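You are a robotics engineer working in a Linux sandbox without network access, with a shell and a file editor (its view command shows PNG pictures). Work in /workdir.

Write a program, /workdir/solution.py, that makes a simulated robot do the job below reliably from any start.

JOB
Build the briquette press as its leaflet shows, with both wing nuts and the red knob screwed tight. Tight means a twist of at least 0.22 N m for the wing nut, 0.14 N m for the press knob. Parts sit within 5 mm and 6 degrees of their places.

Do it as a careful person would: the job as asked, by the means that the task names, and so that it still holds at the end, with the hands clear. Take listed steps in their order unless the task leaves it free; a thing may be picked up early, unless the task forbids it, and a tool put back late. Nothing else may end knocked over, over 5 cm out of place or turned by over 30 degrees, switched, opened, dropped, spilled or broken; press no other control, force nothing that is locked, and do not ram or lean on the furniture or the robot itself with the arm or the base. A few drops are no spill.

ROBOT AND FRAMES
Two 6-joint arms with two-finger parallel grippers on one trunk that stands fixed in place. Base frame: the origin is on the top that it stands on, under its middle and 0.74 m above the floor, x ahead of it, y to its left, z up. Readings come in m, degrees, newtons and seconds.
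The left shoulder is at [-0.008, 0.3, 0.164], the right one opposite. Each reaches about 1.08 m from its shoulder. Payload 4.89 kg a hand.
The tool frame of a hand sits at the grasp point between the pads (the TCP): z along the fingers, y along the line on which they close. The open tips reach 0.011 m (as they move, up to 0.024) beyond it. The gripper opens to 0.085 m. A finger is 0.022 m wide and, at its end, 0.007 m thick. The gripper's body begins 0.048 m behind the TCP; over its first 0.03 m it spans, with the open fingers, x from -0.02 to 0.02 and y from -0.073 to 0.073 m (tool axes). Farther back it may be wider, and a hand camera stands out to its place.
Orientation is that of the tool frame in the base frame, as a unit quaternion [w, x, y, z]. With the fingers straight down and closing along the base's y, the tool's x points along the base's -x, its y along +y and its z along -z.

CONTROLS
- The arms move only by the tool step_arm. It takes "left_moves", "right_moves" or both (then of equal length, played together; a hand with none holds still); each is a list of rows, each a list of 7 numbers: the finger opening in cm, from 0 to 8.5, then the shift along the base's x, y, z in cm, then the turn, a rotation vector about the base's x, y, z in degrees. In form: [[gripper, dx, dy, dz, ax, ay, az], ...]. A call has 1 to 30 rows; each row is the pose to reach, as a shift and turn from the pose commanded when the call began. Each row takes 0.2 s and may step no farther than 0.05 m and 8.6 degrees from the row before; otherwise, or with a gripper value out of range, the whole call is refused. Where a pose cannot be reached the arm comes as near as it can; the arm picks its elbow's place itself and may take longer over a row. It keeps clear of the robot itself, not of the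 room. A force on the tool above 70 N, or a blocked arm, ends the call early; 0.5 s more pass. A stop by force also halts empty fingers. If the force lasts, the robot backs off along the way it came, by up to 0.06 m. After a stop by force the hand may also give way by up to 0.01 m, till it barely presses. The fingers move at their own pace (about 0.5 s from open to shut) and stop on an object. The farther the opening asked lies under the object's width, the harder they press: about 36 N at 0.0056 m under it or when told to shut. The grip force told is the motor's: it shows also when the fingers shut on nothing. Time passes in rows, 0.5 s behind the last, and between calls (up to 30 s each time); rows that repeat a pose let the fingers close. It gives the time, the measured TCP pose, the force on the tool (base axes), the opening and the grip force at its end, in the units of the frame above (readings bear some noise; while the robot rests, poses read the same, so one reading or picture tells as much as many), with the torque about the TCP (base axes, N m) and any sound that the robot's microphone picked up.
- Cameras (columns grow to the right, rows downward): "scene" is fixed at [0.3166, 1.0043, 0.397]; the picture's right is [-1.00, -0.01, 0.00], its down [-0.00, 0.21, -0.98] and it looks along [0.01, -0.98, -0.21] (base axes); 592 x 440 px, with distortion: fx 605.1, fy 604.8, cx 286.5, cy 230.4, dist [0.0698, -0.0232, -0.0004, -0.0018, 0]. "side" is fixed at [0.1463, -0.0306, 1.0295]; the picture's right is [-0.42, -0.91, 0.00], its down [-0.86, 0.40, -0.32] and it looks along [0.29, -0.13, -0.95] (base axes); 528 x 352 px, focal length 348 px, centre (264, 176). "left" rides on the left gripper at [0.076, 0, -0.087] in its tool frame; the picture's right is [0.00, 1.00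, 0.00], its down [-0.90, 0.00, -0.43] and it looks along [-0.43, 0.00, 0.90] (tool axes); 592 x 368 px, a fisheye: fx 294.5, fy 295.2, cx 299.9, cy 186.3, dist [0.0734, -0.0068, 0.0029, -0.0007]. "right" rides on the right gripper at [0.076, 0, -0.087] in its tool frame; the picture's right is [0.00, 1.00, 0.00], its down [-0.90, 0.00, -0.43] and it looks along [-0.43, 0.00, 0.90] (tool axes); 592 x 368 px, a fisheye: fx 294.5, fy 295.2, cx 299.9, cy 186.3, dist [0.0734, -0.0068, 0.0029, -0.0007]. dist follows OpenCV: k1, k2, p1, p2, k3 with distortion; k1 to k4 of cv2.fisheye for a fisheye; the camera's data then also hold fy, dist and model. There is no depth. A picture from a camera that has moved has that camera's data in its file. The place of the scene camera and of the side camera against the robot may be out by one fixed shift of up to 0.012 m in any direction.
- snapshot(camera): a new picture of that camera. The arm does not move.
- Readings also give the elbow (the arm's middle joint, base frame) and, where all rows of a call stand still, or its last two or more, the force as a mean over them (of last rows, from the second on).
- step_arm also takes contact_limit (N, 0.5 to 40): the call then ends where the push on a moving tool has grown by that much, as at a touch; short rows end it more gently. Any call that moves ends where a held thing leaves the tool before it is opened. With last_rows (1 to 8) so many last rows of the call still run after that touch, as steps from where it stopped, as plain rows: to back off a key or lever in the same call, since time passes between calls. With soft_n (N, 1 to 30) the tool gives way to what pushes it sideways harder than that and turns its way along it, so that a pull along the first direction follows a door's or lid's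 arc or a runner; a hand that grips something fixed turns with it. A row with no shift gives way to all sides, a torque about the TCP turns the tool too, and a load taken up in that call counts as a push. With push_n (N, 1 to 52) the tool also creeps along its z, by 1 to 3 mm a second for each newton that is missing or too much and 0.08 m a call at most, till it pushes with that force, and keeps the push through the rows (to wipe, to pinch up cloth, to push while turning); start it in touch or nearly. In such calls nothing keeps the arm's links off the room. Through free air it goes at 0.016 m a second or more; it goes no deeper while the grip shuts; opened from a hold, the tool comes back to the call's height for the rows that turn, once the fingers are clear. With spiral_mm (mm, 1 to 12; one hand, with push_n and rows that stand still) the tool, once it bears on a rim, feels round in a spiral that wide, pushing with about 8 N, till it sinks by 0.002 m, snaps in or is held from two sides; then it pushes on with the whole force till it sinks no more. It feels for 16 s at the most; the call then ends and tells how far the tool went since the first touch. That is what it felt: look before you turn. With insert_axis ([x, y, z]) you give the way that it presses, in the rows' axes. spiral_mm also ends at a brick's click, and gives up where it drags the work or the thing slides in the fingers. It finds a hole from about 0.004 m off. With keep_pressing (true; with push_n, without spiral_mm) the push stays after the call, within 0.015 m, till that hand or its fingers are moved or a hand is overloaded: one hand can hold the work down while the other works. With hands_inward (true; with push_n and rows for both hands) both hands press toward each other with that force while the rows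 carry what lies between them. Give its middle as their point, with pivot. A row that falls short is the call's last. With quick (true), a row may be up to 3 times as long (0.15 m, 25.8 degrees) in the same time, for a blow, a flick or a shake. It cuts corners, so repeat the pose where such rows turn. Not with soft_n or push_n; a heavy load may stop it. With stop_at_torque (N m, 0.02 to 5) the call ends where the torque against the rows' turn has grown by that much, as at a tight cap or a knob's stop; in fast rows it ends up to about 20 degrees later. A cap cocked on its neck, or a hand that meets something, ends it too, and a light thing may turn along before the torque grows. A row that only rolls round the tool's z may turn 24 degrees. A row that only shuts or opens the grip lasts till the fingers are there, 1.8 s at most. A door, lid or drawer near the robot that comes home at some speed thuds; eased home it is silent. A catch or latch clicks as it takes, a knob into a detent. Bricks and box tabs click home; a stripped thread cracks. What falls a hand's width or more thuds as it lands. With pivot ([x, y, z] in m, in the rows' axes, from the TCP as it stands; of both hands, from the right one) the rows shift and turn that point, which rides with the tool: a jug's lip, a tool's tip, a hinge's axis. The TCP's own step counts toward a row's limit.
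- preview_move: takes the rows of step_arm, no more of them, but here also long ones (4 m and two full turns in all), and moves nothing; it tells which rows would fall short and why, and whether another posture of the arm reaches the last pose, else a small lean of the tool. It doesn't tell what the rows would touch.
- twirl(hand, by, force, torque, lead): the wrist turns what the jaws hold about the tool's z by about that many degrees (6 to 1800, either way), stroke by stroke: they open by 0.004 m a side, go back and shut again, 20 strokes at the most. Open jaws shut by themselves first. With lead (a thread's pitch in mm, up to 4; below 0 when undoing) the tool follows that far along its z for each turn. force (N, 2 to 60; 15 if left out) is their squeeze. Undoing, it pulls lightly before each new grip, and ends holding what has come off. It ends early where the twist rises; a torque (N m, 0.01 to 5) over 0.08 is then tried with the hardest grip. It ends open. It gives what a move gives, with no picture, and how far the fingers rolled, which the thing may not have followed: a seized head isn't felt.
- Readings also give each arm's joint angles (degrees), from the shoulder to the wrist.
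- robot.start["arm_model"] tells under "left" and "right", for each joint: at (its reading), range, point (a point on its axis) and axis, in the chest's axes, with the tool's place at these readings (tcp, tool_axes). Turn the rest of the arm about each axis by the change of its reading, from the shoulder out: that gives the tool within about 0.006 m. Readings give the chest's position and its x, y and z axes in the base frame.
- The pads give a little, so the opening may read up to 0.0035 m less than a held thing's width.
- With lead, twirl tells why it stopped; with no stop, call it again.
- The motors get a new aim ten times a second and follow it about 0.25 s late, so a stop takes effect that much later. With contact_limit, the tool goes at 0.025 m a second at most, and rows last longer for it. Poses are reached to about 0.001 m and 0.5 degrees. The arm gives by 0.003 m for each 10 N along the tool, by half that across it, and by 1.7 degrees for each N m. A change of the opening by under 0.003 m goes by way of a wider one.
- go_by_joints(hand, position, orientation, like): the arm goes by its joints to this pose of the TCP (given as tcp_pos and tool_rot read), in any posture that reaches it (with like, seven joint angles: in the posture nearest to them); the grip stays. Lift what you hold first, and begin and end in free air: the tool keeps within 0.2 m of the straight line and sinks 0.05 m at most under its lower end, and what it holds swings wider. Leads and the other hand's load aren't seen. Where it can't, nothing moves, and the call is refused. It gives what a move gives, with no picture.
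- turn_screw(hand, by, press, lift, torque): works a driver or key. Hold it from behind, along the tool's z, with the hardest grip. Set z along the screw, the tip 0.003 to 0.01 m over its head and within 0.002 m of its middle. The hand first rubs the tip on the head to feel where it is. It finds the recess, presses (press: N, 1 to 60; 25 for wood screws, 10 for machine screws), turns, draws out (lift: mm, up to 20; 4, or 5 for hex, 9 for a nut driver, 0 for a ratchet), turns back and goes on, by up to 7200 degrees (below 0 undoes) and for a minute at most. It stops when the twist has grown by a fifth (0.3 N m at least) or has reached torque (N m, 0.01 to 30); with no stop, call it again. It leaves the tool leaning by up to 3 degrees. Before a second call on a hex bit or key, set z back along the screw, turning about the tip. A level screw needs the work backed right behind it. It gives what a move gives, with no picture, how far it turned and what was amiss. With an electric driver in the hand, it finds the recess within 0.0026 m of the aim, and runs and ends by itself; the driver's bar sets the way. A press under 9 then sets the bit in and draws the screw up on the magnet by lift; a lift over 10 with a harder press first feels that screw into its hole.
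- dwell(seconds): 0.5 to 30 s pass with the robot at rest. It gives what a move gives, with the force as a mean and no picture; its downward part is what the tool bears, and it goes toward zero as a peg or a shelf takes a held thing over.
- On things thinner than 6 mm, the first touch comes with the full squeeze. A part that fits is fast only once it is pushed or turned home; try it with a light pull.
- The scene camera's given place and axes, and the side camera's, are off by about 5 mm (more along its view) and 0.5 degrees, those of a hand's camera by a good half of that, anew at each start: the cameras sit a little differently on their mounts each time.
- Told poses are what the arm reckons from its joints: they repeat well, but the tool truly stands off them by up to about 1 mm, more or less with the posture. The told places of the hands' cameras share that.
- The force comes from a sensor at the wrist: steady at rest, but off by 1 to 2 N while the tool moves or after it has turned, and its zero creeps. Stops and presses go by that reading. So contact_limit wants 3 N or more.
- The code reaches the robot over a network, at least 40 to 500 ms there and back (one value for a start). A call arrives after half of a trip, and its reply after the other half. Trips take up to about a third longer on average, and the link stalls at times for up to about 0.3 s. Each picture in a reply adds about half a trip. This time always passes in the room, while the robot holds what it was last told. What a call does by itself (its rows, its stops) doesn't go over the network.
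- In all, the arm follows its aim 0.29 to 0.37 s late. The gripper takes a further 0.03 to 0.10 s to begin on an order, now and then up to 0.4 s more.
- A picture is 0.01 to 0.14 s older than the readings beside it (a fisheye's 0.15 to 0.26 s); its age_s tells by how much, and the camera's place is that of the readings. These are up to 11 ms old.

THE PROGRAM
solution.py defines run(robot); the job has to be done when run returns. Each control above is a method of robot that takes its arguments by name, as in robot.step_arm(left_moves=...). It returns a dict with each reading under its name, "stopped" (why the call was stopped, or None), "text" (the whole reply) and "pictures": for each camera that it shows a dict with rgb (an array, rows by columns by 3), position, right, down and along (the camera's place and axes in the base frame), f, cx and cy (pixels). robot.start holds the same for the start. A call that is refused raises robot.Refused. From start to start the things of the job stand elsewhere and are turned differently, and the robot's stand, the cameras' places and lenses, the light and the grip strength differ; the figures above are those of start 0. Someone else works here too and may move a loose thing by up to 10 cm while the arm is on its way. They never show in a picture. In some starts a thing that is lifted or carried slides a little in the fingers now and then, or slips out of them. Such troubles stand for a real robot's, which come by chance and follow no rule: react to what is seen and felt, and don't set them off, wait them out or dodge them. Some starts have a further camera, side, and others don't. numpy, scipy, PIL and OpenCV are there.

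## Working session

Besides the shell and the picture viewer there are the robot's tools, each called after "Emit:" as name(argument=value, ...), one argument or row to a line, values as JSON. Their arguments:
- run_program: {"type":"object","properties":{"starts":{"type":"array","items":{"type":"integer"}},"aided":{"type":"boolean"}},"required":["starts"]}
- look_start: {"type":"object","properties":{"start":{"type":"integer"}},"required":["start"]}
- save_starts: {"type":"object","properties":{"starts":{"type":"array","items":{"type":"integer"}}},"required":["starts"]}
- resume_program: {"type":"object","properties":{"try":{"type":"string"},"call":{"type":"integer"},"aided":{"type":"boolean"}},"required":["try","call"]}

Start 0 reads:
clock: 0.0
left_tcp_pos: [0.5605, -0.0175, 0.338]
left_tool_rot: [0.0, 0.0, 1.0, 0.0]
left_force: [0.0, 0.0, 0.0]
left_wrist_torque: [0.0, 0.0, 0.0]
left_width: 0.0853
left_grip_force: 0.1
left_joint angles: [29.5, 22.1, 0.0, 64.7, 86.8, 90.0, 29.5]
left_elbow: [0.195, 0.335, 0.5579]
right_tcp_pos: [0.5467, -0.5941, 0.2926]
right_tool_rot: [0.001, -0.001, 1.0, -0.001]
right_force: [0.0, 0.0, 0.0]
right_wrist_torque: [0.0, 0.0, 0.0]
right_width: 0.0853
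right_grip_force: 0.0
right_joint angles: [-34.7, 1.4, 0.0, 96.6, 98.1, 90.1, -34.8]
right_elbow: [0.0729, -0.4201, 0.589]
chest position: [-0.0001, -0.0002, 0.1639]
chest axes: [[1.0, 0.0004, 0.0], [-0.0004, 1.0, 0.0], [0.0, 0.0, 1.0]]
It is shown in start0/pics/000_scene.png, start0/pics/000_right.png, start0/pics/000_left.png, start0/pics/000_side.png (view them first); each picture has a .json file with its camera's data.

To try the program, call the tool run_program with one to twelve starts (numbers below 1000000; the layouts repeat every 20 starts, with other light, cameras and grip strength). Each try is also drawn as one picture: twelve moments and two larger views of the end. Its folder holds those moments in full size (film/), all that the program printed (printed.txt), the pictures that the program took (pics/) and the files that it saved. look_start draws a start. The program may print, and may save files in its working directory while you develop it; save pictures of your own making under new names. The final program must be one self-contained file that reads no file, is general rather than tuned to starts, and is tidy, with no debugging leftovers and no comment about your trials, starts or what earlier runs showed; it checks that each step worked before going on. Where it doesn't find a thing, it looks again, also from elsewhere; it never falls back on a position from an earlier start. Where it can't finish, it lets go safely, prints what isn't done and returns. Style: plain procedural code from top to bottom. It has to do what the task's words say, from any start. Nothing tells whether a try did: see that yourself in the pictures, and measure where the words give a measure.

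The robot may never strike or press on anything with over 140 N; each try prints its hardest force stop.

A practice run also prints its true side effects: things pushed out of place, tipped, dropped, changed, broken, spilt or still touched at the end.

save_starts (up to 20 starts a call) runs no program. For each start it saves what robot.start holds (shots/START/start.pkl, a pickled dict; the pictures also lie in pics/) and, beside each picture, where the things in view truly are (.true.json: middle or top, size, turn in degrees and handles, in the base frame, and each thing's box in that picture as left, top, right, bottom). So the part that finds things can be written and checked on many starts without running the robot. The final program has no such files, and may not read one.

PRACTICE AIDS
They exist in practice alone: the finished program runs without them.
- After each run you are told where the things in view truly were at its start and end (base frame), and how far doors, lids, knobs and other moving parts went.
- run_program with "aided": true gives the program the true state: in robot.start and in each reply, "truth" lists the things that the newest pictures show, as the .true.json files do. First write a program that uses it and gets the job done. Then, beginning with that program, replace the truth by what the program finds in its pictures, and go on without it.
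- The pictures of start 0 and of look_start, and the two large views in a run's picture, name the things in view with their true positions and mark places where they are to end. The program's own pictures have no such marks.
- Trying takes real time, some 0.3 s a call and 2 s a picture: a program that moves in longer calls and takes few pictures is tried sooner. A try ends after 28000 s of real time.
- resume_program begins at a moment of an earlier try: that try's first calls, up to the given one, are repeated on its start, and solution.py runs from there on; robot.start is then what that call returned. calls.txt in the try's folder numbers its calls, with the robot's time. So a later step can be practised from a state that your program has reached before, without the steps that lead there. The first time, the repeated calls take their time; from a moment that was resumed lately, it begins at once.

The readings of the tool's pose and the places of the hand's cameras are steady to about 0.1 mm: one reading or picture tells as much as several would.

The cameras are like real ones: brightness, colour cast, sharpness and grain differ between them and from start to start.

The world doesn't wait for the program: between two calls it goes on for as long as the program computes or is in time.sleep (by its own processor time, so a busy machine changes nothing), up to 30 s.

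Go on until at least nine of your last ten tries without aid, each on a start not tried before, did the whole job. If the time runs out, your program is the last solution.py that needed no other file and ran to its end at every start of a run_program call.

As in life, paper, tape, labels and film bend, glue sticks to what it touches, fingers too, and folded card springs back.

```bash
cd /workdir && ls -laR . | head -50 && cat start0/pics/*.json && nproc && free -g && python3 -c "import cv2, numpy, scipy; print(cv2.__version__, numpy.__version__, scipy.__version__)"
```

```text
.:
total 16
drwxr-xr-x  4 agent agent 4096 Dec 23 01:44 .
drwxr-xr-x 22 root  root  4096 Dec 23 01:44 ..
drwxr-xr-x  2 agent agent 4096 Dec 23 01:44 pics
drwxr-xr-x  3 agent agent 4096 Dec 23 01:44 start0

./pics:
total 8
drwxr-xr-x 2 agent agent 4096 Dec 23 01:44 .
drwxr-xr-x 4 agent agent 4096 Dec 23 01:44 ..

./start0:
total 12
drwxr-xr-x 3 agent agent 4096 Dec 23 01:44 .
drwxr-xr-x 4 agent agent 4096 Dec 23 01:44 ..
drwxr-xr-x 2 agent agent 4096 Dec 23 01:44 pics

./start0/pics:
total 1380
drwxr-xr-x 2 agent agent   4096 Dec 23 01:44 .
drwxr-xr-x 3 agent agent   4096 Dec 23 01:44 ..
-rw-r--r-- 1 agent agent    274 Jan  1  1970 000_left.json
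-rw-r--r-- 1 agent agent 314613 Jan  1  1970 000_left.png
-rw-r--r-- 1 agent agent    274 Jan  1  1970 000_right.json
-rw-r--r-- 1 agent agent 314933 Jan  1  1970 000_right.png
-rw-r--r-- 1 agent agent    278 Jan  1  1970 000_scene.json
-rw-r--r-- 1 agent agent 446441 Jan  1  1970 000_scene.png
-rw-r--r-- 1 agent agent    198 Jan  1  1970 000_side.json
-rw-r--r-- 1 agent agent 310173 Jan  1  1970 000_side.png
{"position": [0.4848, -0.0173, 0.4245], "right": [0.0005, 1.0, -0.0017], "down": [0.9031, 0.0003, 0.4296], "along": [0.4296, -0.0017, -0.9031], "f": 294.5, "cx": 299.9, "cy": 186.3, "fy": 295.2, "dist": [0.0734, -0.0068, 0.0029, -0.0007], "model": "fisheye", "age_s": 0.174}{"position": [0.4696, -0.5948, 0.3791], "right": [-0.0002, 1.0, -0.0034], "down": [0.9029, 0.0016, 0.4299], "along": [0.4299, -0.003, -0.9029], "f": 294.5, "cx": 299.9, "cy": 186.3, "fy": 295.2, "dist": [0.0734, -0.0068, 0.0029, -0.0007], "model": "fisheye", "age_s": 0.252}{"position": [0.3166, 1.0043, 0.397], "right": [-0.9999, -0.0116, 0.0], "down": [-0.0024, 0.2106, -0.9776], "along": [0.0113, -0.9775, -0.2106], "f": 605.1, "cx": 286.5, "cy": 230.4, "fy": 604.8, "dist": [0.0698, -0.0232, -0.0004, -0.0018, 0], "model": "radial", "age_s": 0.026}{"position": [0.1463, -0.0306, 1.0295], "right": [-0.418, -0.9085, 0.0], "down": [-0.862, 0.3966, -0.3156], "along": [0.2867, -0.1319, -0.9489], "f": 348.5, "cx": 264.0, "cy": 176.0, "age_s": 0.022}2
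               total        used        free      shared  buff/cache   available
Mem:               3           0           3           0           0           3
Swap:              0           0           0
4.12.0 2.3.5 1.16.1
```

View /workdir/start0/pics/000_scene.png

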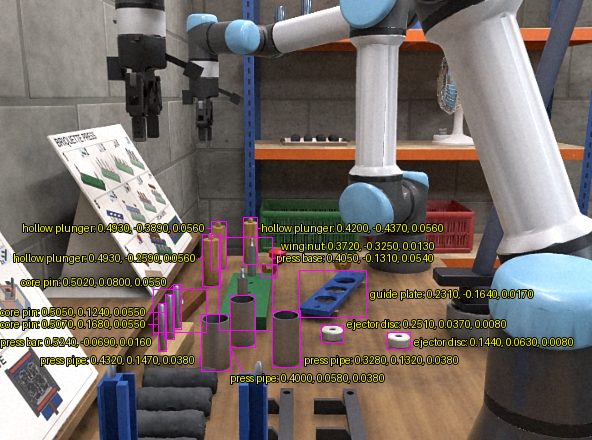

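View /workdir/start0/pics/000_right.png

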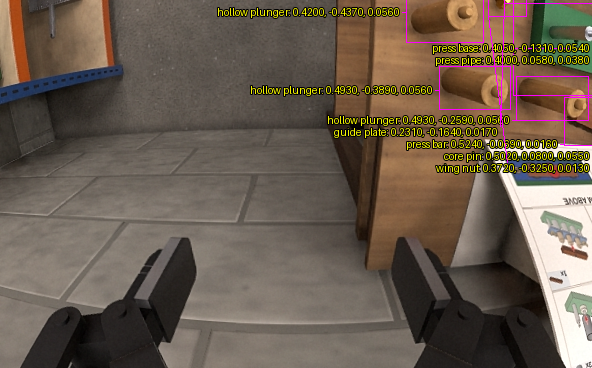

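View /workdir/start0/pics/000_left.png

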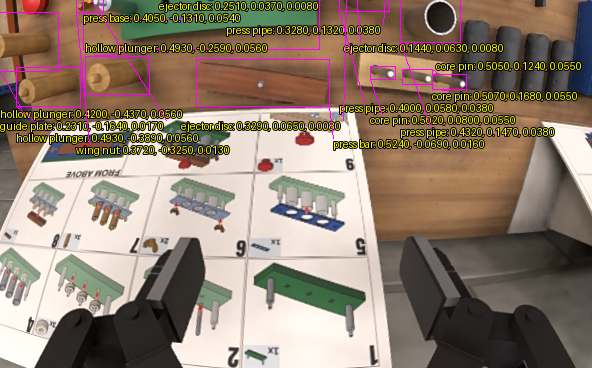

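View /workdir/start0/pics/000_side.png

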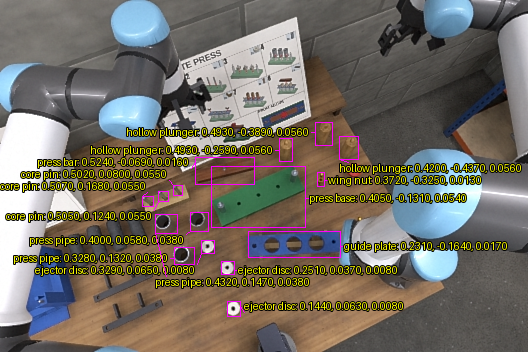

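Emit:
save_starts(
  starts=[0,1,2,3,4,5,6,7,8,9,10,11,12,13,14,15,16,17,18,19],
)

```text
shots/0: start.pkl, pics/000_scene.true.json, pics/000_right.true.json, pics/000_left.true.json, pics/000_side.true.json
shots/1: start.pkl, pics/000_scene.true.json, pics/000_right.true.json, pics/000_left.true.json, pics/000_side.true.json
shots/2: start.pkl, pics/000_scene.true.json, pics/000_right.true.json, pics/000_left.true.json, pics/000_side.true.json
shots/3: start.pkl, pics/000_scene.true.json, pics/000_right.true.json, pics/000_left.true.json, pics/000_side.true.json
shots/4: start.pkl, pics/000_scene.true.json, pics/000_right.true.json, pics/000_left.true.json, pics/000_side.true.json
shots/5: start.pkl, pics/000_scene.true.json, pics/000_right.true.json, pics/000_left.true.json, pics/000_side.true.json
shots/6: start.pkl, pics/000_scene.true.json, pics/000_right.true.json, pics/000_left.true.json, pics/000_side.true.json
shots/7: start.pkl, pics/000_scene.true.json, pics/000_right.true.json, pics/000_left.true.json, pics/000_side.true.json
shots/8: start.pkl, pics/000_scene.true.json, pics/000_right.true.json, pics/000_left.true.json, pics/000_side.true.json
shots/9: start.pkl, pics/000_scene.true.json, pics/000_right.true.json, pics/000_left.true.json, pics/000_side.true.json
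shots/10: start.pkl, pics/000_scene.true.json, pics/000_right.true.json, pics/000_left.true.json, pics/000_side.true.json
shots/11: start.pkl, pics/000_scene.true.json, pics/000_right.true.json, pics/000_left.true.json, pics/000_side.true.json
shots/12: start.pkl, pics/000_scene.true.json, pics/000_right.true.json, pics/000_left.true.json, pics/000_side.true.json
shots/13: start.pkl, pics/000_scene.true.json, pics/000_right.true.json, pics/000_left.true.json, pics/000_side.true.json
shots/14: start.pkl, pics/000_scene.true.json, pics/000_right.true.json, pics/000_left.true.json, pics/000_side.true.json
shots/15: start.pkl, pics/000_scene.true.json, pics/000_right.true.json, pics/000_left.true.json, pics/000_side.true.json
shots/16: start.pkl, pics/000_scene.true.json, pics/000_right.true.json, pics/000_left.true.json, pics/000_side.true.json
shots/17: start.pkl, pics/000_scene.true.json, pics/000_right.true.json, pics/000_left.true.json, pics/000_side.true.json
shots/18: start.pkl, pics/000_scene.true.json, pics/000_right.true.json, pics/000_left.true.json, pics/000_side.true.json
shots/19: start.pkl, pics/000_scene.true.json, pics/000_right.true.json, pics/000_left.true.json, pics/000_side.true.json
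```

```bash
cd /workdir && ls -R shots/0; for c in scene side left right; do echo $c; cat shots/0/pics/000_$c.true.json; echo; done; python3 -c "
import pickle
s=pickle.load(open('shots/0/start.pkl','rb'))
for k,v in s.items():
    if k=='pictures':
        for c,p in v.items(): print(c,{a:(b.shape if a=='rgb' else b) for a,b in p.items()})
    else: print(k,repr(v))
"; pip list 2>/dev/null
```

```text
shots/0:
pics
start.pkl

shots/0/pics:
000_left.json
000_left.png
000_left.true.json
000_right.json
000_right.png
000_right.true.json
000_scene.json
000_scene.png
000_scene.true.json
000_side.json
000_side.png
000_side.true.json
scene
{"time_s": 0.0, "things": [{"name": "press base", "centre": [0.405, -0.131, 0.054], "size": [0.27, 0.084, 0.108], "yaw": -90.0, "tilt": 0, "foot_top_z": [0.0, 0.108], "box": [219, 237, 272, 330]}, {"name": "core pin", "centre": [0.507, 0.168, 0.055], "size": [0.01, 0.01, 0.1], "yaw": -93.0, "tilt": 0, "foot_top_z": [0.005, 0.105], "box": [158, 303, 166, 351]}, {"name": "ejector disc", "centre": [0.251, 0.037, 0.008], "size": [0.036, 0.036, 0.016], "yaw": -78.0, "tilt": 0, "foot_top_z": [0.0, 0.016], "box": [321, 325, 343, 342]}, {"name": "press pipe", "centre": [0.328, 0.132, 0.038], "size": [0.041, 0.041, 0.075], "yaw": -63.0, "tilt": 0, "foot_top_z": [0.0, 0.075], "box": [272, 310, 300, 367]}, {"name": "hollow plunger", "centre": [0.493, -0.259, 0.056], "size": [0.034, 0.034, 0.112], "yaw": -88.0, "tilt": 0, "foot_top_z": [0.0, 0.112], "box": [202, 234, 220, 286]}, {"name": "core pin", "centre": [0.505, 0.124, 0.055], "size": [0.01, 0.01, 0.1], "yaw": -93.0, "tilt": 0, "foot_top_z": [0.005, 0.105], "box": [165, 294, 174, 339]}, {"name": "ejector disc", "centre": [0.144, 0.063, 0.008], "size": [0.036, 0.036, 0.016], "yaw": -102.0, "tilt":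 0, "foot_top_z": [0.0, 0.016], "box": [387, 332, 410, 349]}, {"name": "press pipe", "centre": [0.4, 0.058, 0.038], "size": [0.041, 0.041, 0.075], "yaw": -68.0, "tilt": 0, "foot_top_z": [0.0, 0.075], "box": [230, 295, 255, 347]}, {"name": "hollow plunger", "centre": [0.42, -0.437, 0.056], "size": [0.034, 0.034, 0.112], "yaw": -113.0, "tilt": 0, "foot_top_z": [0.0, 0.112], "box": [243, 217, 257, 264]}, {"name": "core pin", "centre": [0.502, 0.08, 0.055], "size": [0.01, 0.01, 0.1], "yaw": -93.0, "tilt": 0, "foot_top_z": [0.005, 0.105], "box": [173, 284, 181, 329]}, {"name": "ejector disc", "centre": [0.329, 0.065, 0.008], "size": [0.036, 0.036, 0.016], "yaw": -103.0, "tilt": 0, "foot_top_z": [0.0, 0.016]}, {"name": "press pipe", "centre": [0.432, 0.147, 0.038], "size": [0.041, 0.041, 0.075], "yaw": -81.0, "tilt": 0, "foot_top_z": [0.0, 0.075], "box": [201, 314, 230, 371]}, {"name": "hollow plunger", "centre": [0.493, -0.389, 0.056], "size": [0.034, 0.034, 0.112], "yaw": -72.0, "tilt": 0, "foot_top_z": [0.0, 0.112], "box": [211, 221, 226, 269]}, {"name": "guide plate", "centre": [0.231, -0.164, 0.017], "size": [0.264, 0.058, 0.01], "yaw": -111.0, "tilt": 0, "foot_top_z": [0.012, 0.022], "box": [299, 270, 366, 317]}, {"name": "press bar", "centre": [0.524, -0.069, 0.016], "size": [0.176, 0.036, 0.031], "yaw": -100.0, "tilt": 0, "foot_top_z": [0.0, 0.031], "box": [153, 289, 206, 332]}, {"name": "wing nut", "centre": [0.372, -0.325, 0.013], "size": [0.042, 0.018, 0.026], "yaw": -32.0, "tilt": 0, "foot_top_z": [0.0, 0.026], "box": [261, 264, 277, 276]}]}
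side
{"time_s": 0.0, "things": [{"name": "press base", "centre": [0.405, -0.131, 0.054], "size": [0.27, 0.084, 0.108], "yaw": -90.0, "tilt": 0, "foot_top_z": [0.0, 0.108], "box": [211, 166, 305, 227]}, {"name": "core pin", "centre": [0.507, 0.168, 0.055], "size": [0.01, 0.01, 0.1], "yaw": -93.0, "tilt": 0, "foot_top_z": [0.005, 0.105], "box": [142, 196, 153, 206]}, {"name": "ejector disc", "centre": [0.251, 0.037, 0.008], "size": [0.036, 0.036, 0.016], "yaw": -78.0, "tilt": 0, "foot_top_z": [0.0, 0.016], "box": [221, 261, 234, 274]}, {"name": "press pipe", "centre": [0.328, 0.132, 0.038], "size": [0.041, 0.041, 0.075], "yaw": -63.0, "tilt": 0, "foot_top_z": [0.0, 0.075], "box": [174, 247, 194, 264]}, {"name": "hollow plunger", "centre": [0.493, -0.259, 0.056], "size": [0.034, 0.034, 0.112], "yaw": -88.0, "tilt": 0, "foot_top_z": [0.0, 0.112], "box": [279, 138, 292, 161]}, {"name": "core pin", "centre": [0.505, 0.124, 0.055], "size": [0.01, 0.01, 0.1], "yaw": -93.0, "tilt": 0, "foot_top_z": [0.005, 0.105], "box": [158, 191, 168, 201]}, {"name": "ejector disc", "centre": [0.144, 0.063, 0.008], "size": [0.036, 0.036, 0.016], "yaw": -102.0, "tilt": 0, "foot_top_z": [0.0, 0.016], "box": [227, 301, 240, 316]}, {"name": "press pipe", "centre": [0.4, 0.058, 0.038], "size": [0.041, 0.041, 0.075], "yaw": -68.0, "tilt": 0, "foot_top_z": [0.0, 0.075], "box": [190, 212, 208, 231]}, {"name": "hollow plunger", "centre": [0.42, -0.437, 0.056], "size": [0.034, 0.034, 0.112], "yaw": -113.0, "tilt": 0, "foot_top_z": [0.0, 0.112], "box": [339, 136, 358, 159]}, {"name": "core pin", "centre": [0.502, 0.08, 0.055], "size": [0.01, 0.01, 0.1], "yaw": -93.0, "tilt": 0, "foot_top_z": [0.005, 0.105], "box": [173, 185, 182, 195]}, {"name": "ejector disc", "centre": [0.329, 0.065, 0.008], "size": [0.036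, 0.036, 0.016], "yaw": -103.0, "tilt": 0, "foot_top_z": [0.0, 0.016], "box": [201, 240, 214, 253]}, {"name": "press pipe", "centre": [0.432, 0.147, 0.038], "size": [0.041, 0.041, 0.075], "yaw": -81.0, "tilt": 0, "foot_top_z": [0.0, 0.075], "box": [155, 214, 177, 233]}, {"name": "hollow plunger", "centre": [0.493, -0.389, 0.056], "size": [0.034, 0.034, 0.112], "yaw": -72.0, "tilt": 0, "foot_top_z": [0.0, 0.112], "box": [315, 122, 332, 145]}, {"name": "guide plate", "centre": [0.231, -0.164, 0.017], "size": [0.264, 0.058, 0.01], "yaw": -111.0, "tilt": 0, "foot_top_z": [0.012, 0.022], "box": [248, 231, 340, 257]}, {"name": "press bar", "centre": [0.524, -0.069, 0.016], "size": [0.176, 0.036, 0.031], "yaw": -100.0, "tilt": 0, "foot_top_z": [0.0, 0.031], "box": [195, 157, 254, 184]}, {"name": "wing nut", "centre": [0.372, -0.325, 0.013], "size": [0.042, 0.018, 0.026], "yaw": -32.0, "tilt": 0, "foot_top_z": [0.0, 0.026], "box": [317, 172, 324, 186]}]}
left
{"time_s": 0.0, "things": [{"name": "press base", "centre": [0.405, -0.131, 0.054], "size": [0.27, 0.084, 0.108], "yaw": -90.0, "tilt": 0, "foot_top_z": [0.0, 0.108], "box": [83, -39, 319, 49]}, {"name": "core pin", "centre": [0.507, 0.168, 0.055], "size": [0.01, 0.01, 0.1], "yaw": -93.0, "tilt": 0, "foot_top_z": [0.005, 0.105], "box": [432, 74, 466, 89]}, {"name": "ejector disc", "centre": [0.251, 0.037, 0.008], "size": [0.036, 0.036, 0.016], "yaw": -78.0, "tilt": 0, "foot_top_z": [0.0, 0.016], "box": [325, -127, 357, -98]}, {"name": "press pipe", "centre": [0.328, 0.132, 0.038], "size": [0.041, 0.041, 0.075], "yaw": -63.0, "tilt": 0, "foot_top_z": [0.0, 0.075], "box": [387, -94, 457, -30]}, {"name": "hollow plunger", "centre": [0.493, -0.259, 0.056], "size": [0.034, 0.034, 0.112], "yaw": -88.0, "tilt": 0, "foot_top_z": [0.0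, 0.112], "box": [85, 56, 149, 94]}, {"name": "core pin", "centre": [0.505, 0.124, 0.055], "size": [0.01, 0.01, 0.1], "yaw": -93.0, "tilt": 0, "foot_top_z": [0.005, 0.105], "box": [402, 69, 432, 84]}, {"name": "ejector disc", "centre": [0.144, 0.063, 0.008], "size": [0.036, 0.036, 0.016], "yaw": -102.0, "tilt": 0, "foot_top_z": [0.0, 0.016], "box": [344, -176, 376, -159]}, {"name": "press pipe", "centre": [0.4, 0.058, 0.038], "size": [0.041, 0.041, 0.075], "yaw": -68.0, "tilt": 0, "foot_top_z": [0.0, 0.075], "box": [339, -39, 389, 11]}, {"name": "hollow plunger", "centre": [0.42, -0.437, 0.056], "size": [0.034, 0.034, 0.112], "yaw": -113.0, "tilt": 0, "foot_top_z": [0.0, 0.112], "box": [-16, 12, 58, 71]}, {"name": "core pin", "centre": [0.502, 0.08, 0.055], "size": [0.01, 0.01, 0.1], "yaw": -93.0, "tilt": 0, "foot_top_z": [0.005, 0.105], "box": [370, 66, 395, 79]}, {"name": "ejector disc", "centre": [0.329, 0.065, 0.008], "size": [0.036, 0.036, 0.016], "yaw": -103.0, "tilt": 0, "foot_top_z": [0.0, 0.016], "box": [347, -74, 380, -43]}, {"name": "press pipe", "centre": [0.432, 0.147, 0.038], "size": [0.041, 0.041, 0.075], "yaw": -81.0, "tilt": 0, "foot_top_z": [0.0, 0.075], "box": [400, -6, 460, 42]}, {"name": "hollow plunger", "centre": [0.493, -0.389, 0.056], "size": [0.034, 0.034, 0.112], "yaw": -72.0, "tilt": 0, "foot_top_z": [0.0, 0.112], "box": [16, 67, 80, 106]}, {"name": "guide plate", "centre": [0.231, -0.164, 0.017], "size": [0.264, 0.058, 0.01], "yaw": -111.0, "tilt": 0, "foot_top_z": [0.012, 0.022], "box": [67, -176, 291, -39]}, {"name": "press bar", "centre": [0.524, -0.069, 0.016], "size": [0.176, 0.036, 0.031], "yaw": -100.0, "tilt": 0, "foot_top_z": [0.0, 0.031], "box": [196, 59, 329, 106]}, {"name": "wing nut", "centre": [0.372, -0.325, 0.013], "size": [0.042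, 0.018, 0.026], "yaw": -32.0, "tilt": 0, "foot_top_z": [0.0, 0.026], "box": [76, -22, 103, 12]}]}
right
{"time_s": 0.0, "things": [{"name": "press base", "centre": [0.405, -0.131, 0.054], "size": [0.27, 0.084, 0.108], "yaw": -90.0, "tilt": 0, "foot_top_z": [0.0, 0.108], "box": [513, -11, 656, 95]}, {"name": "core pin", "centre": [0.507, 0.168, 0.055], "size": [0.01, 0.01, 0.1], "yaw": -93.0, "tilt": 0, "foot_top_z": [0.005, 0.105]}, {"name": "ejector disc", "centre": [0.251, 0.037, 0.008], "size": [0.036, 0.036, 0.016], "yaw": -78.0, "tilt": 0, "foot_top_z": [0.0, 0.016]}, {"name": "press pipe", "centre": [0.328, 0.132, 0.038], "size": [0.041, 0.041, 0.075], "yaw": -63.0, "tilt": 0, "foot_top_z": [0.0, 0.075]}, {"name": "hollow plunger", "centre": [0.493, -0.259, 0.056], "size": [0.034, 0.034, 0.112], "yaw": -88.0, "tilt": 0, "foot_top_z": [0.0, 0.112], "box": [516, 76, 588, 120]}, {"name": "core pin", "centre": [0.505, 0.124, 0.055], "size": [0.01, 0.01, 0.1], "yaw": -93.0, "tilt": 0, "foot_top_z": [0.005, 0.105]}, {"name": "ejector disc", "centre": [0.144, 0.063, 0.008], "size": [0.036, 0.036, 0.016], "yaw": -102.0, "tilt": 0, "foot_top_z": [0.0, 0.016]}, {"name": "press pipe", "centre": [0.4, 0.058, 0.038], "size": [0.041, 0.041, 0.075], "yaw": -68.0, "tilt": 0, "foot_top_z": [0.0, 0.075], "box": [638, 50, 654, 79]}, {"name": "hollow plunger", "centre": [0.42, -0.437, 0.056], "size": [0.034, 0.034, 0.112], "yaw": -113.0, "tilt": 0, "foot_top_z": [0.0, 0.112], "box": [406, -14, 483, 42]}, {"name": "core pin", "centre": [0.502, 0.08, 0.055], "size": [0.01, 0.01, 0.1], "yaw": -93.0, "tilt": 0, "foot_top_z": [0.005, 0.105], "box": [653, 121, 660, 128]}, {"name": "ejector disc", "centre": [0.329, 0.065, 0.008], "size": [0.036, 0.036, 0.016], "yaw": -103.0, "tilt": 0, "foot_top_z":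 [0.0, 0.016]}, {"name": "press pipe", "centre": [0.432, 0.147, 0.038], "size": [0.041, 0.041, 0.075], "yaw": -81.0, "tilt": 0, "foot_top_z": [0.0, 0.075]}, {"name": "hollow plunger", "centre": [0.493, -0.389, 0.056], "size": [0.034, 0.034, 0.112], "yaw": -72.0, "tilt": 0, "foot_top_z": [0.0, 0.112], "box": [439, 66, 510, 109]}, {"name": "guide plate", "centre": [0.231, -0.164, 0.017], "size": [0.264, 0.058, 0.01], "yaw": -111.0, "tilt": 0, "foot_top_z": [0.012, 0.022], "box": [504, -141, 634, 3]}, {"name": "press bar", "centre": [0.524, -0.069, 0.016], "size": [0.176, 0.036, 0.031], "yaw": -100.0, "tilt": 0, "foot_top_z": [0.0, 0.031], "box": [564, 97, 635, 145]}, {"name": "wing nut", "centre": [0.372, -0.325, 0.013], "size": [0.042, 0.018, 0.026], "yaw": -32.0, "tilt": 0, "foot_top_z": [0.0, 0.026], "box": [488, -24, 526, 16]}]}
stopped None
text 'clock: 0.0\nleft_tcp_pos: [0.5605, -0.0175, 0.338]\nleft_tool_rot: [0.0, 0.0, 1.0, 0.0]\nleft_force: [0.0, 0.0, 0.0]\nleft_wrist_torque: [0.0, 0.0, 0.0]\nleft_width: 0.0853\nleft_grip_force: 0.1\nleft_joint angles: [29.5, 22.1, 0.0, 64.7, 86.8, 90.0, 29.5]\nleft_elbow: [0.195, 0.335, 0.5579]\nright_tcp_pos: [0.5467, -0.5941, 0.2926]\nright_tool_rot: [0.001, -0.001, 1.0, -0.001]\nright_force: [0.0, 0.0, 0.0]\nright_wrist_torque: [0.0, 0.0, 0.0]\nright_width: 0.0853\nright_grip_force: 0.0\nright_joint angles: [-34.7, 1.4, 0.0, 96.6, 98.1, 90.1, -34.8]\nright_elbow: [0.0729, -0.4201, 0.589]\nchest position: [-0.0001, -0.0002, 0.1639]\nchest axes: [[1.0, 0.0004, 0.0], [-0.0004, 1.0, 0.0], [0.0, 0.0, 1.0]]'
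clock 0.0
left_tcp_pos [0.5605, -0.0175, 0.338]
left_tool_rot [0.0, 0.0, 1.0, 0.0]
left_force [0.0, 0.0, 0.0]
left_wrist_torque [0.0, 0.0, 0.0]
left_width 0.0853
left_grip_force 0.1
left_joint angles [29.5, 22.1, 0.0, 64.7, 86.8, 90.0, 29.5]
left_elbow [0.195, 0.335, 0.5579]
right_tcp_pos [0.5467, -0.5941, 0.2926]
right_tool_rot [0.001, -0.001, 1.0, -0.001]
right_force [0.0, 0.0, 0.0]
right_wrist_torque [0.0, 0.0, 0.0]
right_width 0.0853
right_grip_force 0.0
right_joint angles [-34.7, 1.4, 0.0, 96.6, 98.1, 90.1, -34.8]
right_elbow [0.0729, -0.4201, 0.589]
chest position [-0.0001, -0.0002, 0.1639]
chest axes [[1.0, 0.0004, 0.0], [-0.0004, 1.0, 0.0], [0.0, 0.0, 1.0]]
scene {'position': array([0.3166, 1.0043, 0.397 ]), 'right': array([-0.9999, -0.0116,  0.    ]), 'down': array([-0.0024,  0.2106, -0.9776]), 'along': array([ 0.0113, -0.9775, -0.2106]), 'f': 605.1, 'cx': 286.5, 'cy': 230.4, 'fy': 604.8, 'dist': array([ 0.0698, -0.0232, -0.0004, -0.0018,  0.    ]), 'model': 'radial', 'age_s': 0.026, 'rgb': (440, 592, 3)}
right {'position': array([ 0.4696, -0.5948,  0.3791]), 'right': array([-2.0e-04,  1.0e+00, -3.4e-03]), 'down': array([0.9029, 0.0016, 0.4299]), 'along': array([ 0.4299, -0.003 , -0.9029]), 'f': 294.5, 'cx': 299.9, 'cy': 186.3, 'fy': 295.2, 'dist': array([ 0.0734, -0.0068,  0.0029, -0.0007]), 'model': 'fisheye', 'age_s': 0.252, 'rgb': (368, 592, 3)}
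left {'position': array([ 0.4848, -0.0173,  0.4245]), 'right': array([ 5.0e-04,  1.0e+00, -1.7e-03]), 'down': array([9.031e-01, 3.000e-04, 4.296e-01]), 'along': array([ 0.4296, -0.0017, -0.9031]), 'f': 294.5, 'cx': 299.9, 'cy': 186.3, 'fy': 295.2, 'dist': array([ 0.0734, -0.0068,  0.0029, -0.0007]), 'model': 'fisheye', 'age_s': 0.174, 'rgb': (368, 592, 3)}
side {'position': array([ 0.1463, -0.0306,  1.0295]), 'right': array([-0.418 , -0.9085,  0.    ]), 'down': array([-0.862 ,  0.3966, -0.3156]), 'along': array([ 0.2867, -0.1319, -0.9489]), 'f': 348.5, 'cx': 264.0, 'cy': 176.0, 'age_s': 0.022, 'rgb': (352, 528, 3)}
arm_model {'left': {'at': [29.51, 22.08, 0.0, 64.71, 86.84, 89.99, 29.54], 'range': [[-170.0, 170.0], [-95.0, 112.0], [0.0, 0.0], [2.0, 164.0], [-66.0, 273.0], [-170.0, 170.0], [-175.0, 175.0]], 'point': [[0.06, 0.42, 0.0], [-0.008, 0.2999, 0.0], [-0.008, 0.2999, 0.0], [0.1956, 0.3352, 0.3939], [0.5362, 0.1424, 0.4158], [0.4737, 0.0319, 0.4158], [0.5607, -0.0174, 0.3159]], 'axis': [[0.0, 0.0, -1.0], [0.4926, 0.8703, 0.0], [0.0, 0.0, 0.0], [0.4926, 0.8703, 0.0], [-0.4926, -0.8703, 0.0], [0.8703, -0.4926, 0.0008], [-0.0006, 0.0006, 1.0]], 'slides': [False, False, False, False, False, False, False], 'tcp': [0.5608, -0.0175, 0.1738], 'tool_axes': [[-1.0, -0.0005, -0.0006], [-0.0005, 1.0, -0.0006], [0.0006, -0.0006, -1.0]]}, 'right': {'at': [-34.73, 1.41, 0.0, 96.56, 98.08, 90.07, -34.78], 'range': [[-170.0, 170.0], [-95.0, 112.0], [0.0, 0.0], [2.0, 164.0], [-66.0, 273.0], [-170.0, 170.0], [-175.0, 175.0]], 'point': [[0.06, -0.42, 0.0], [0.1386, -0.3066, 0.0], [0.1386, -0.3066, 0.0], [0.0726, -0.4202, 0.4249], [0.3916, -0.6413, 0.3706], [0.464, -0.537, 0.3706], [0.5462, -0.5941, 0.2708]], 'axis': [[0.0, 0.0, 1.0], [0.5697, 0.8219, 0.0], [0.0, 0.0, 0.0], [0.5697, 0.8219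, 0.0], [-0.5697, -0.8219, 0.0], [-0.8219, 0.5697, -0.002], [0.0009, -0.0021, -1.0]], 'slides': [False, False, False, False, False, False, False], 'tcp': [0.5464, -0.5944, 0.1287], 'tool_axes': [[-1.0, -0.0008, -0.0009], [-0.0008, 1.0, -0.0021], [0.0009, -0.0021, -1.0]]}}
```

```bash
cd /workdir && mkdir -p v && python3 -c "
import pickle, numpy as np, cv2
for cam in ['side','scene']:
  ims=[]
  for i in range(20):
    s=pickle.load(open(f'shots/{i}/start.pkl','rb'))
    if cam=='side':
        print(i,[ (c,p['rgb'].shape[:2],round(p['f']),p.get('model')) for c,p in s['pictures'].items()], s['left_tcp_pos'],s['right_tcp_pos'], s['pictures']['scene']['position'], s['pictures']['side']['position'], s['chest position'])
    im=cv2.resize(s['pictures'][cam]['rgb'][:,:,::-1],(600,400)).copy()
    cv2.putText(im,str(i),(5,25),0,1,(0,255,255),2)
    ims.append(im)
  for k in range(0,20,9):
    g=ims[k:k+9]
    while len(g)%3: g.append(np.zeros_like(ims[0]))
    cv2.imwrite(f'v/{cam}_{k}.png',np.vstack([np.hstack(g[j:j+3]) for j in range(0,len(g),3)]))
"; python3 -m pip list 2>/dev/null; which gcc g++ cc; python3 --version
```

```text
0 [('scene', (440, 592), 605, 'radial'), ('right', (368, 592), 294, 'fisheye'), ('left', (368, 592), 294, 'fisheye'), ('side', (352, 528), 348, None)] [0.5605, -0.0175, 0.338] [0.5467, -0.5941, 0.2926] [0.3166 1.0043 0.397 ] [ 0.1463 -0.0306  1.0295] [-0.0001, -0.0002, 0.1639]
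1 [('scene', (440, 592), 605, 'radial'), ('right', (368, 592), 294, 'fisheye'), ('left', (368, 592), 294, 'fisheye'), ('side', (352, 528), 484, None)] [0.4725, -0.0447, 0.2491] [0.4774, -0.5861, 0.3197] [0.6026 0.6123 0.3421] [-0.1139 -0.3854  1.3198] [0.0001, -0.0002, 0.164]
2 [('scene', (440, 592), 470, 'radial'), ('right', (368, 592), 294, 'fisheye'), ('left', (368, 592), 294, 'fisheye'), ('side', (352, 528), 315, None)] [0.4724, -0.0489, 0.2466] [0.4577, -0.5882, 0.2548] [0.0882 0.5686 0.5288] [0.1789 0.1137 0.9876] [0.0, -0.0001, 0.1641]
3 [('scene', (440, 592), 486, 'radial'), ('right', (368, 592), 294, 'fisheye'), ('left', (368, 592), 294, 'fisheye'), ('side', (352, 528), 472, None)] [0.3839, -0.0606, 0.3434] [0.4194, -0.5944, 0.2634] [-0.0389  0.5256  0.4737] [ 0.3967 -0.4535  1.0109] [0.0001, 0.0002, 0.1638]
4 [('scene', (440, 592), 530, 'radial'), ('right', (368, 592), 294, 'fisheye'), ('left', (368, 592), 294, 'fisheye'), ('side', (352, 528), 472, None)] [0.4742, -0.0241, 0.2983] [0.4517, -0.6496, 0.3251] [0.1732 0.6542 0.352 ] [ 0.4408 -0.5603  1.0177] [-0.0001, 0.0, 0.164]
5 [('scene', (440, 592), 525, 'radial'), ('right', (368, 592), 294, 'fisheye'), ('left', (368, 592), 294, 'fisheye'), ('side', (352, 528), 484, None)] [0.4723, -0.0474, 0.2595] [0.4842, -0.5288, 0.2693] [0.1613 0.6204 0.4088] [ 0.1351 -0.2667  0.9986] [-0.0002, 0.0001, 0.164]
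6 [('scene', (440, 592), 481, 'radial'), ('right', (368, 592), 294, 'fisheye'), ('left', (368, 592), 294, 'fisheye'), ('side', (352, 528), 356, None)] [0.384, -0.0599, 0.3218] [0.3285, -0.5043, 0.3366] [-0.0249  0.5375  0.4877] [ 0.5866 -0.0537  0.955 ] [-0.0, -0.0001, 0.1641]
7 [('scene', (440, 592), 605, 'radial'), ('right', (368, 592), 294, 'fisheye'), ('left', (368, 592), 294, 'fisheye'), ('side', (352, 528), 422, None)] [0.4741, -0.0229, 0.2464] [0.4543, -0.5432, 0.3414] [0.3    0.9809 0.4625] [ 0.0468 -0.1533  0.9864] [-0.0002, 0.0001, 0.164]
8 [('scene', (440, 592), 589, 'radial'), ('right', (368, 592), 294, 'fisheye'), ('left', (368, 592), 294, 'fisheye'), ('side', (352, 528), 484, None)] [0.4737, -0.0289, 0.2959] [0.4413, -0.5176, 0.2673] [0.1896 0.6241 0.3368] [ 0.1537 -0.2765  0.9882] [-0.0001, 0.0, 0.164]
9 [('scene', (440, 592), 605, 'radial'), ('right', (368, 592), 294, 'fisheye'), ('left', (368, 592), 294, 'fisheye'), ('side', (352, 528), 484, None)] [0.4702, -0.0655, 0.2576] [0.5551, -0.5839, 0.3036] [0.0059 0.5948 0.4078] [ 0.2346 -0.5608  1.3731] [-0.0001, -0.0, 0.1641]
10 [('scene', (440, 592), 517, 'radial'), ('right', (368, 592), 294, 'fisheye'), ('left', (368, 592), 294, 'fisheye'), ('side', (352, 528), 484, None)] [0.5602, -0.0246, 0.321] [0.4627, -0.6019, 0.3139] [0.1538 0.5932 0.5299] [-0.0206 -0.3199  1.3654] [-0.0001, -0.0001, 0.1639]
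11 [('scene', (440, 592), 605, 'radial'), ('right', (368, 592), 294, 'fisheye'), ('left', (368, 592), 294, 'fisheye'), ('side', (352, 528), 462, None)] [0.4746, -0.0107, 0.2506] [0.5216, -0.6006, 0.3147] [ 0.3929 -1.0376  0.5047] [ 0.1244 -0.1765  1.0589] [0.0, -0.0, 0.1642]
12 [('scene', (440, 592), 480, 'radial'), ('right', (368, 592), 294, 'fisheye'), ('left', (368, 592), 294, 'fisheye'), ('side', (352, 528), 412, None)] [0.4753, -0.0053, 0.288] [0.4079, -0.5611, 0.316] [0.0282 0.5414 0.5079] [ 0.1066 -0.3599  0.9942] [-0.0, -0.0001, 0.164]
13 [('scene', (440, 592), 555, 'radial'), ('right', (368, 592), 294, 'fisheye'), ('left', (368, 592), 294, 'fisheye'), ('side', (352, 528), 424, None)] [0.5607, -0.0069, 0.3373] [0.3389, -0.4939, 0.3011] [0.0754 0.5651 0.4373] [ 0.1703 -0.1221  0.9696] [0.0, -0.0001, 0.1641]
14 [('scene', (440, 592), 506, 'radial'), ('right', (368, 592), 294, 'fisheye'), ('left', (368, 592), 294, 'fisheye'), ('side', (352, 528), 414, None)] [0.3829, -0.0635, 0.2928] [0.4538, -0.5183, 0.3418] [0.15   0.6156 0.4846] [ 0.538  -0.1745  1.004 ] [-0.0, 0.0002, 0.1642]
15 [('scene', (440, 592), 537, 'radial'), ('right', (368, 592), 294, 'fisheye'), ('left', (368, 592), 294, 'fisheye'), ('side', (352, 528), 430, None)] [0.386, -0.0427, 0.3302] [0.4094, -0.6141, 0.2572] [0.1827 0.6304 0.3381] [ 0.3962 -0.3017  1.0421] [0.0, 0.0, 0.1641]
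16 [('scene', (440, 592), 566, 'radial'), ('right', (368, 592), 294, 'fisheye'), ('left', (368, 592), 294, 'fisheye'), ('side', (352, 528), 329, None)] [0.3833, -0.064, 0.3417] [0.4209, -0.5613, 0.2519] [-0.0234  0.5478  0.4484] [ 0.544  -0.0043  0.9883] [-0.0001, -0.0001, 0.1639]
17 [('scene', (440, 592), 605, 'radial'), ('right', (368, 592), 294, 'fisheye'), ('left', (368, 592), 294, 'fisheye'), ('side', (352, 528), 477, None)] [0.561, -0.0032, 0.329] [0.4958, -0.5899, 0.288] [0.1497 0.6486 0.3281] [ 0.5041 -0.332   1.033 ] [-0.0001, -0.0002, 0.1641]
18 [('scene', (440, 592), 574, 'radial'), ('right', (368, 592), 294, 'fisheye'), ('left', (368, 592), 294, 'fisheye'), ('side', (352, 528), 484, None)] [0.4666, -0.087, 0.2702] [0.4097, -0.5171, 0.2952] [0.0658 0.5511 0.4863] [ 0.1537 -0.4445  0.9338] [0.0001, 0.0, 0.164]
19 [('scene', (440, 592), 518, 'radial'), ('right', (368, 592), 294, 'fisheye'), ('left', (368, 592), 294, 'fisheye'), ('side', (352, 528), 473, None)] [0.3882, -0.0153, 0.3541] [0.4484, -0.5197, 0.2874] [0.177  0.641  0.4117] [ 0.348  -0.3618  1.0174] [0.0, -0.0, 0.164]
Python 3.13.15which: no gcc in (/usr/local/sbin:/usr/local/bin:/usr/sbin:/usr/bin:/sbin:/bin)
which: no g++ in (/usr/local/sbin:/usr/local/bin:/usr/sbin:/usr/bin:/sbin:/bin)
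which: no cc in (/usr/local/sbin:/usr/local/bin:/usr/sbin:/usr/bin:/sbin:/bin)
```

View /workdir/v/side_0.png

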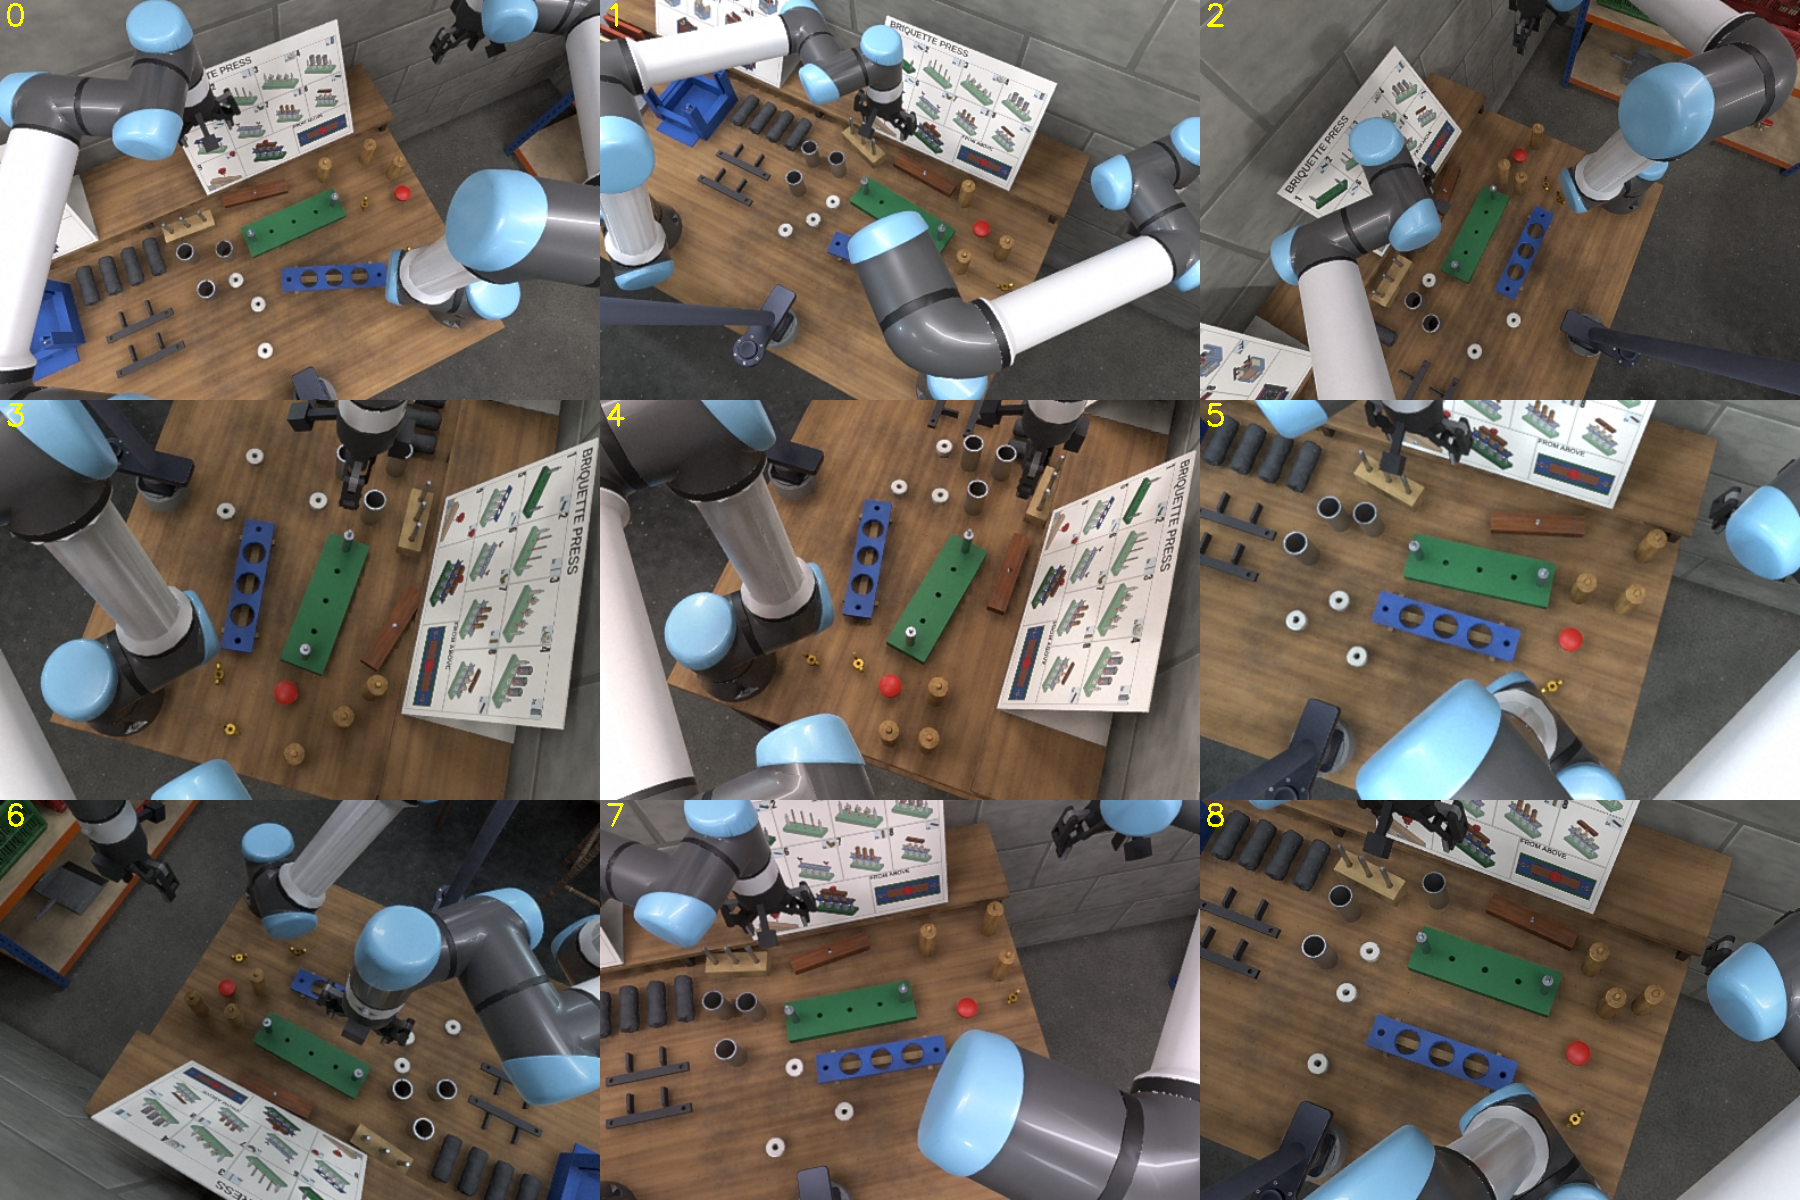

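```bash
cd /workdir && cat > layouts.py <<'E'
import json,glob,numpy as np,cv2
def truth(i):
    T={}
    for f in glob.glob(f'shots/{i}/pics/*.true.json'):
        for t in json.load(open(f))['things']:
            T[(t['name'],tuple(t['centre']))]=t
    return list(T.values())
if __name__=='__main__':
    by={}
    tiles=[]
    for i in range(20):
        im=np.full((300,400,3),255,np.uint8)
        T=truth(i)
        for t in T:
            by.setdefault(t['name'],[]).append(t['centre']+[t['yaw']]+t['size']+t['foot_top_z'])
            c=np.array(t['centre'][:2]);a=np.radians(t['yaw']);u=np.array([np.cos(a),np.sin(a)]);v=np.array([-u[1],u[0]])
            P=[c+sx*u*t['size'][0]/2+sy*v*t['size'][1]/2 for sx,sy in[(1,1),(1,-1),(-1,-1),(-1,1)]]
            Q=np.array([[(0.28-p[1])*480,(0.65-p[0])*480] for p in P]).astype(np.int32)
            col={'press base':(0,160,0),'guide plate':(200,0,0),'press bar':(30,60,140),'press knob':(0,0,255),'wing nut':(0,200,220),'hollow plunger':(60,140,200),'press pipe':(60,60,60),'ejector disc':(200,180,180),'core pin':(200,0,200)}.get(t['name'],(0,0,0))
            cv2.fillPoly(im,[Q],col)
        cv2.putText(im,f'{i} n={len(T)}',(5,20),0,.6,(0,0,0),1);cv2.rectangle(im,(0,0),(399,299),(0,0,0))
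        tiles.append(im)
    cv2.imwrite('v/layouts.png',np.vstack([np.hstack(tiles[j:j+5]) for j in range(0,20,5)]))
    np.set_printoptions(suppress=True,linewidth=200)
    for k,v in by.items():
        v=np.array(v);print(k,len(v));print('  ',v.min(0));print('  ',v.max(0))
E
python3 layouts.py
```

```text
press base 20
   [   0.358   -0.17     0.054 -101.       0.27     0.084    0.108    0.       0.108]
   [  0.405  -0.109   0.054 -84.      0.27    0.084   0.108   0.      0.108]
core pin 60
   [   0.479   -0.009    0.055 -112.       0.01     0.01     0.1      0.005    0.105]
   [  0.539   0.173   0.055 -80.      0.01    0.01    0.1     0.005   0.105]
ejector disc 60
   [   0.129   -0.079    0.008 -129.       0.036    0.036    0.016    0.       0.016]
   [  0.424   0.188   0.008 -54.      0.036   0.036   0.016   0.      0.016]
press pipe 60
   [   0.311   -0.014    0.038 -117.       0.041    0.041    0.075    0.       0.075]
   [  0.499   0.186   0.038 -55.      0.041   0.041   0.075   0.      0.075]
hollow plunger 60
   [   0.313   -0.464    0.056 -119.       0.034    0.034    0.112    0.       0.112]
   [  0.523  -0.228   0.056 -53.      0.034   0.034   0.112   0.      0.112]
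guide plate 20
   [   0.216   -0.169    0.017 -120.       0.264    0.058    0.01     0.012    0.022]
   [  0.269  -0.119   0.017 -74.      0.264   0.058   0.01    0.012   0.022]
press bar 20
   [   0.495   -0.229    0.016 -109.       0.176    0.036    0.031    0.       0.031]
   [  0.53   -0.067   0.016 -73.      0.176   0.036   0.031   0.      0.031]
wing nut 20
   [  0.143  -0.42    0.013 -99.      0.042   0.018   0.026   0.      0.026]
   [  0.372  -0.28    0.013 -29.      0.042   0.018   0.026   0.      0.026]
```

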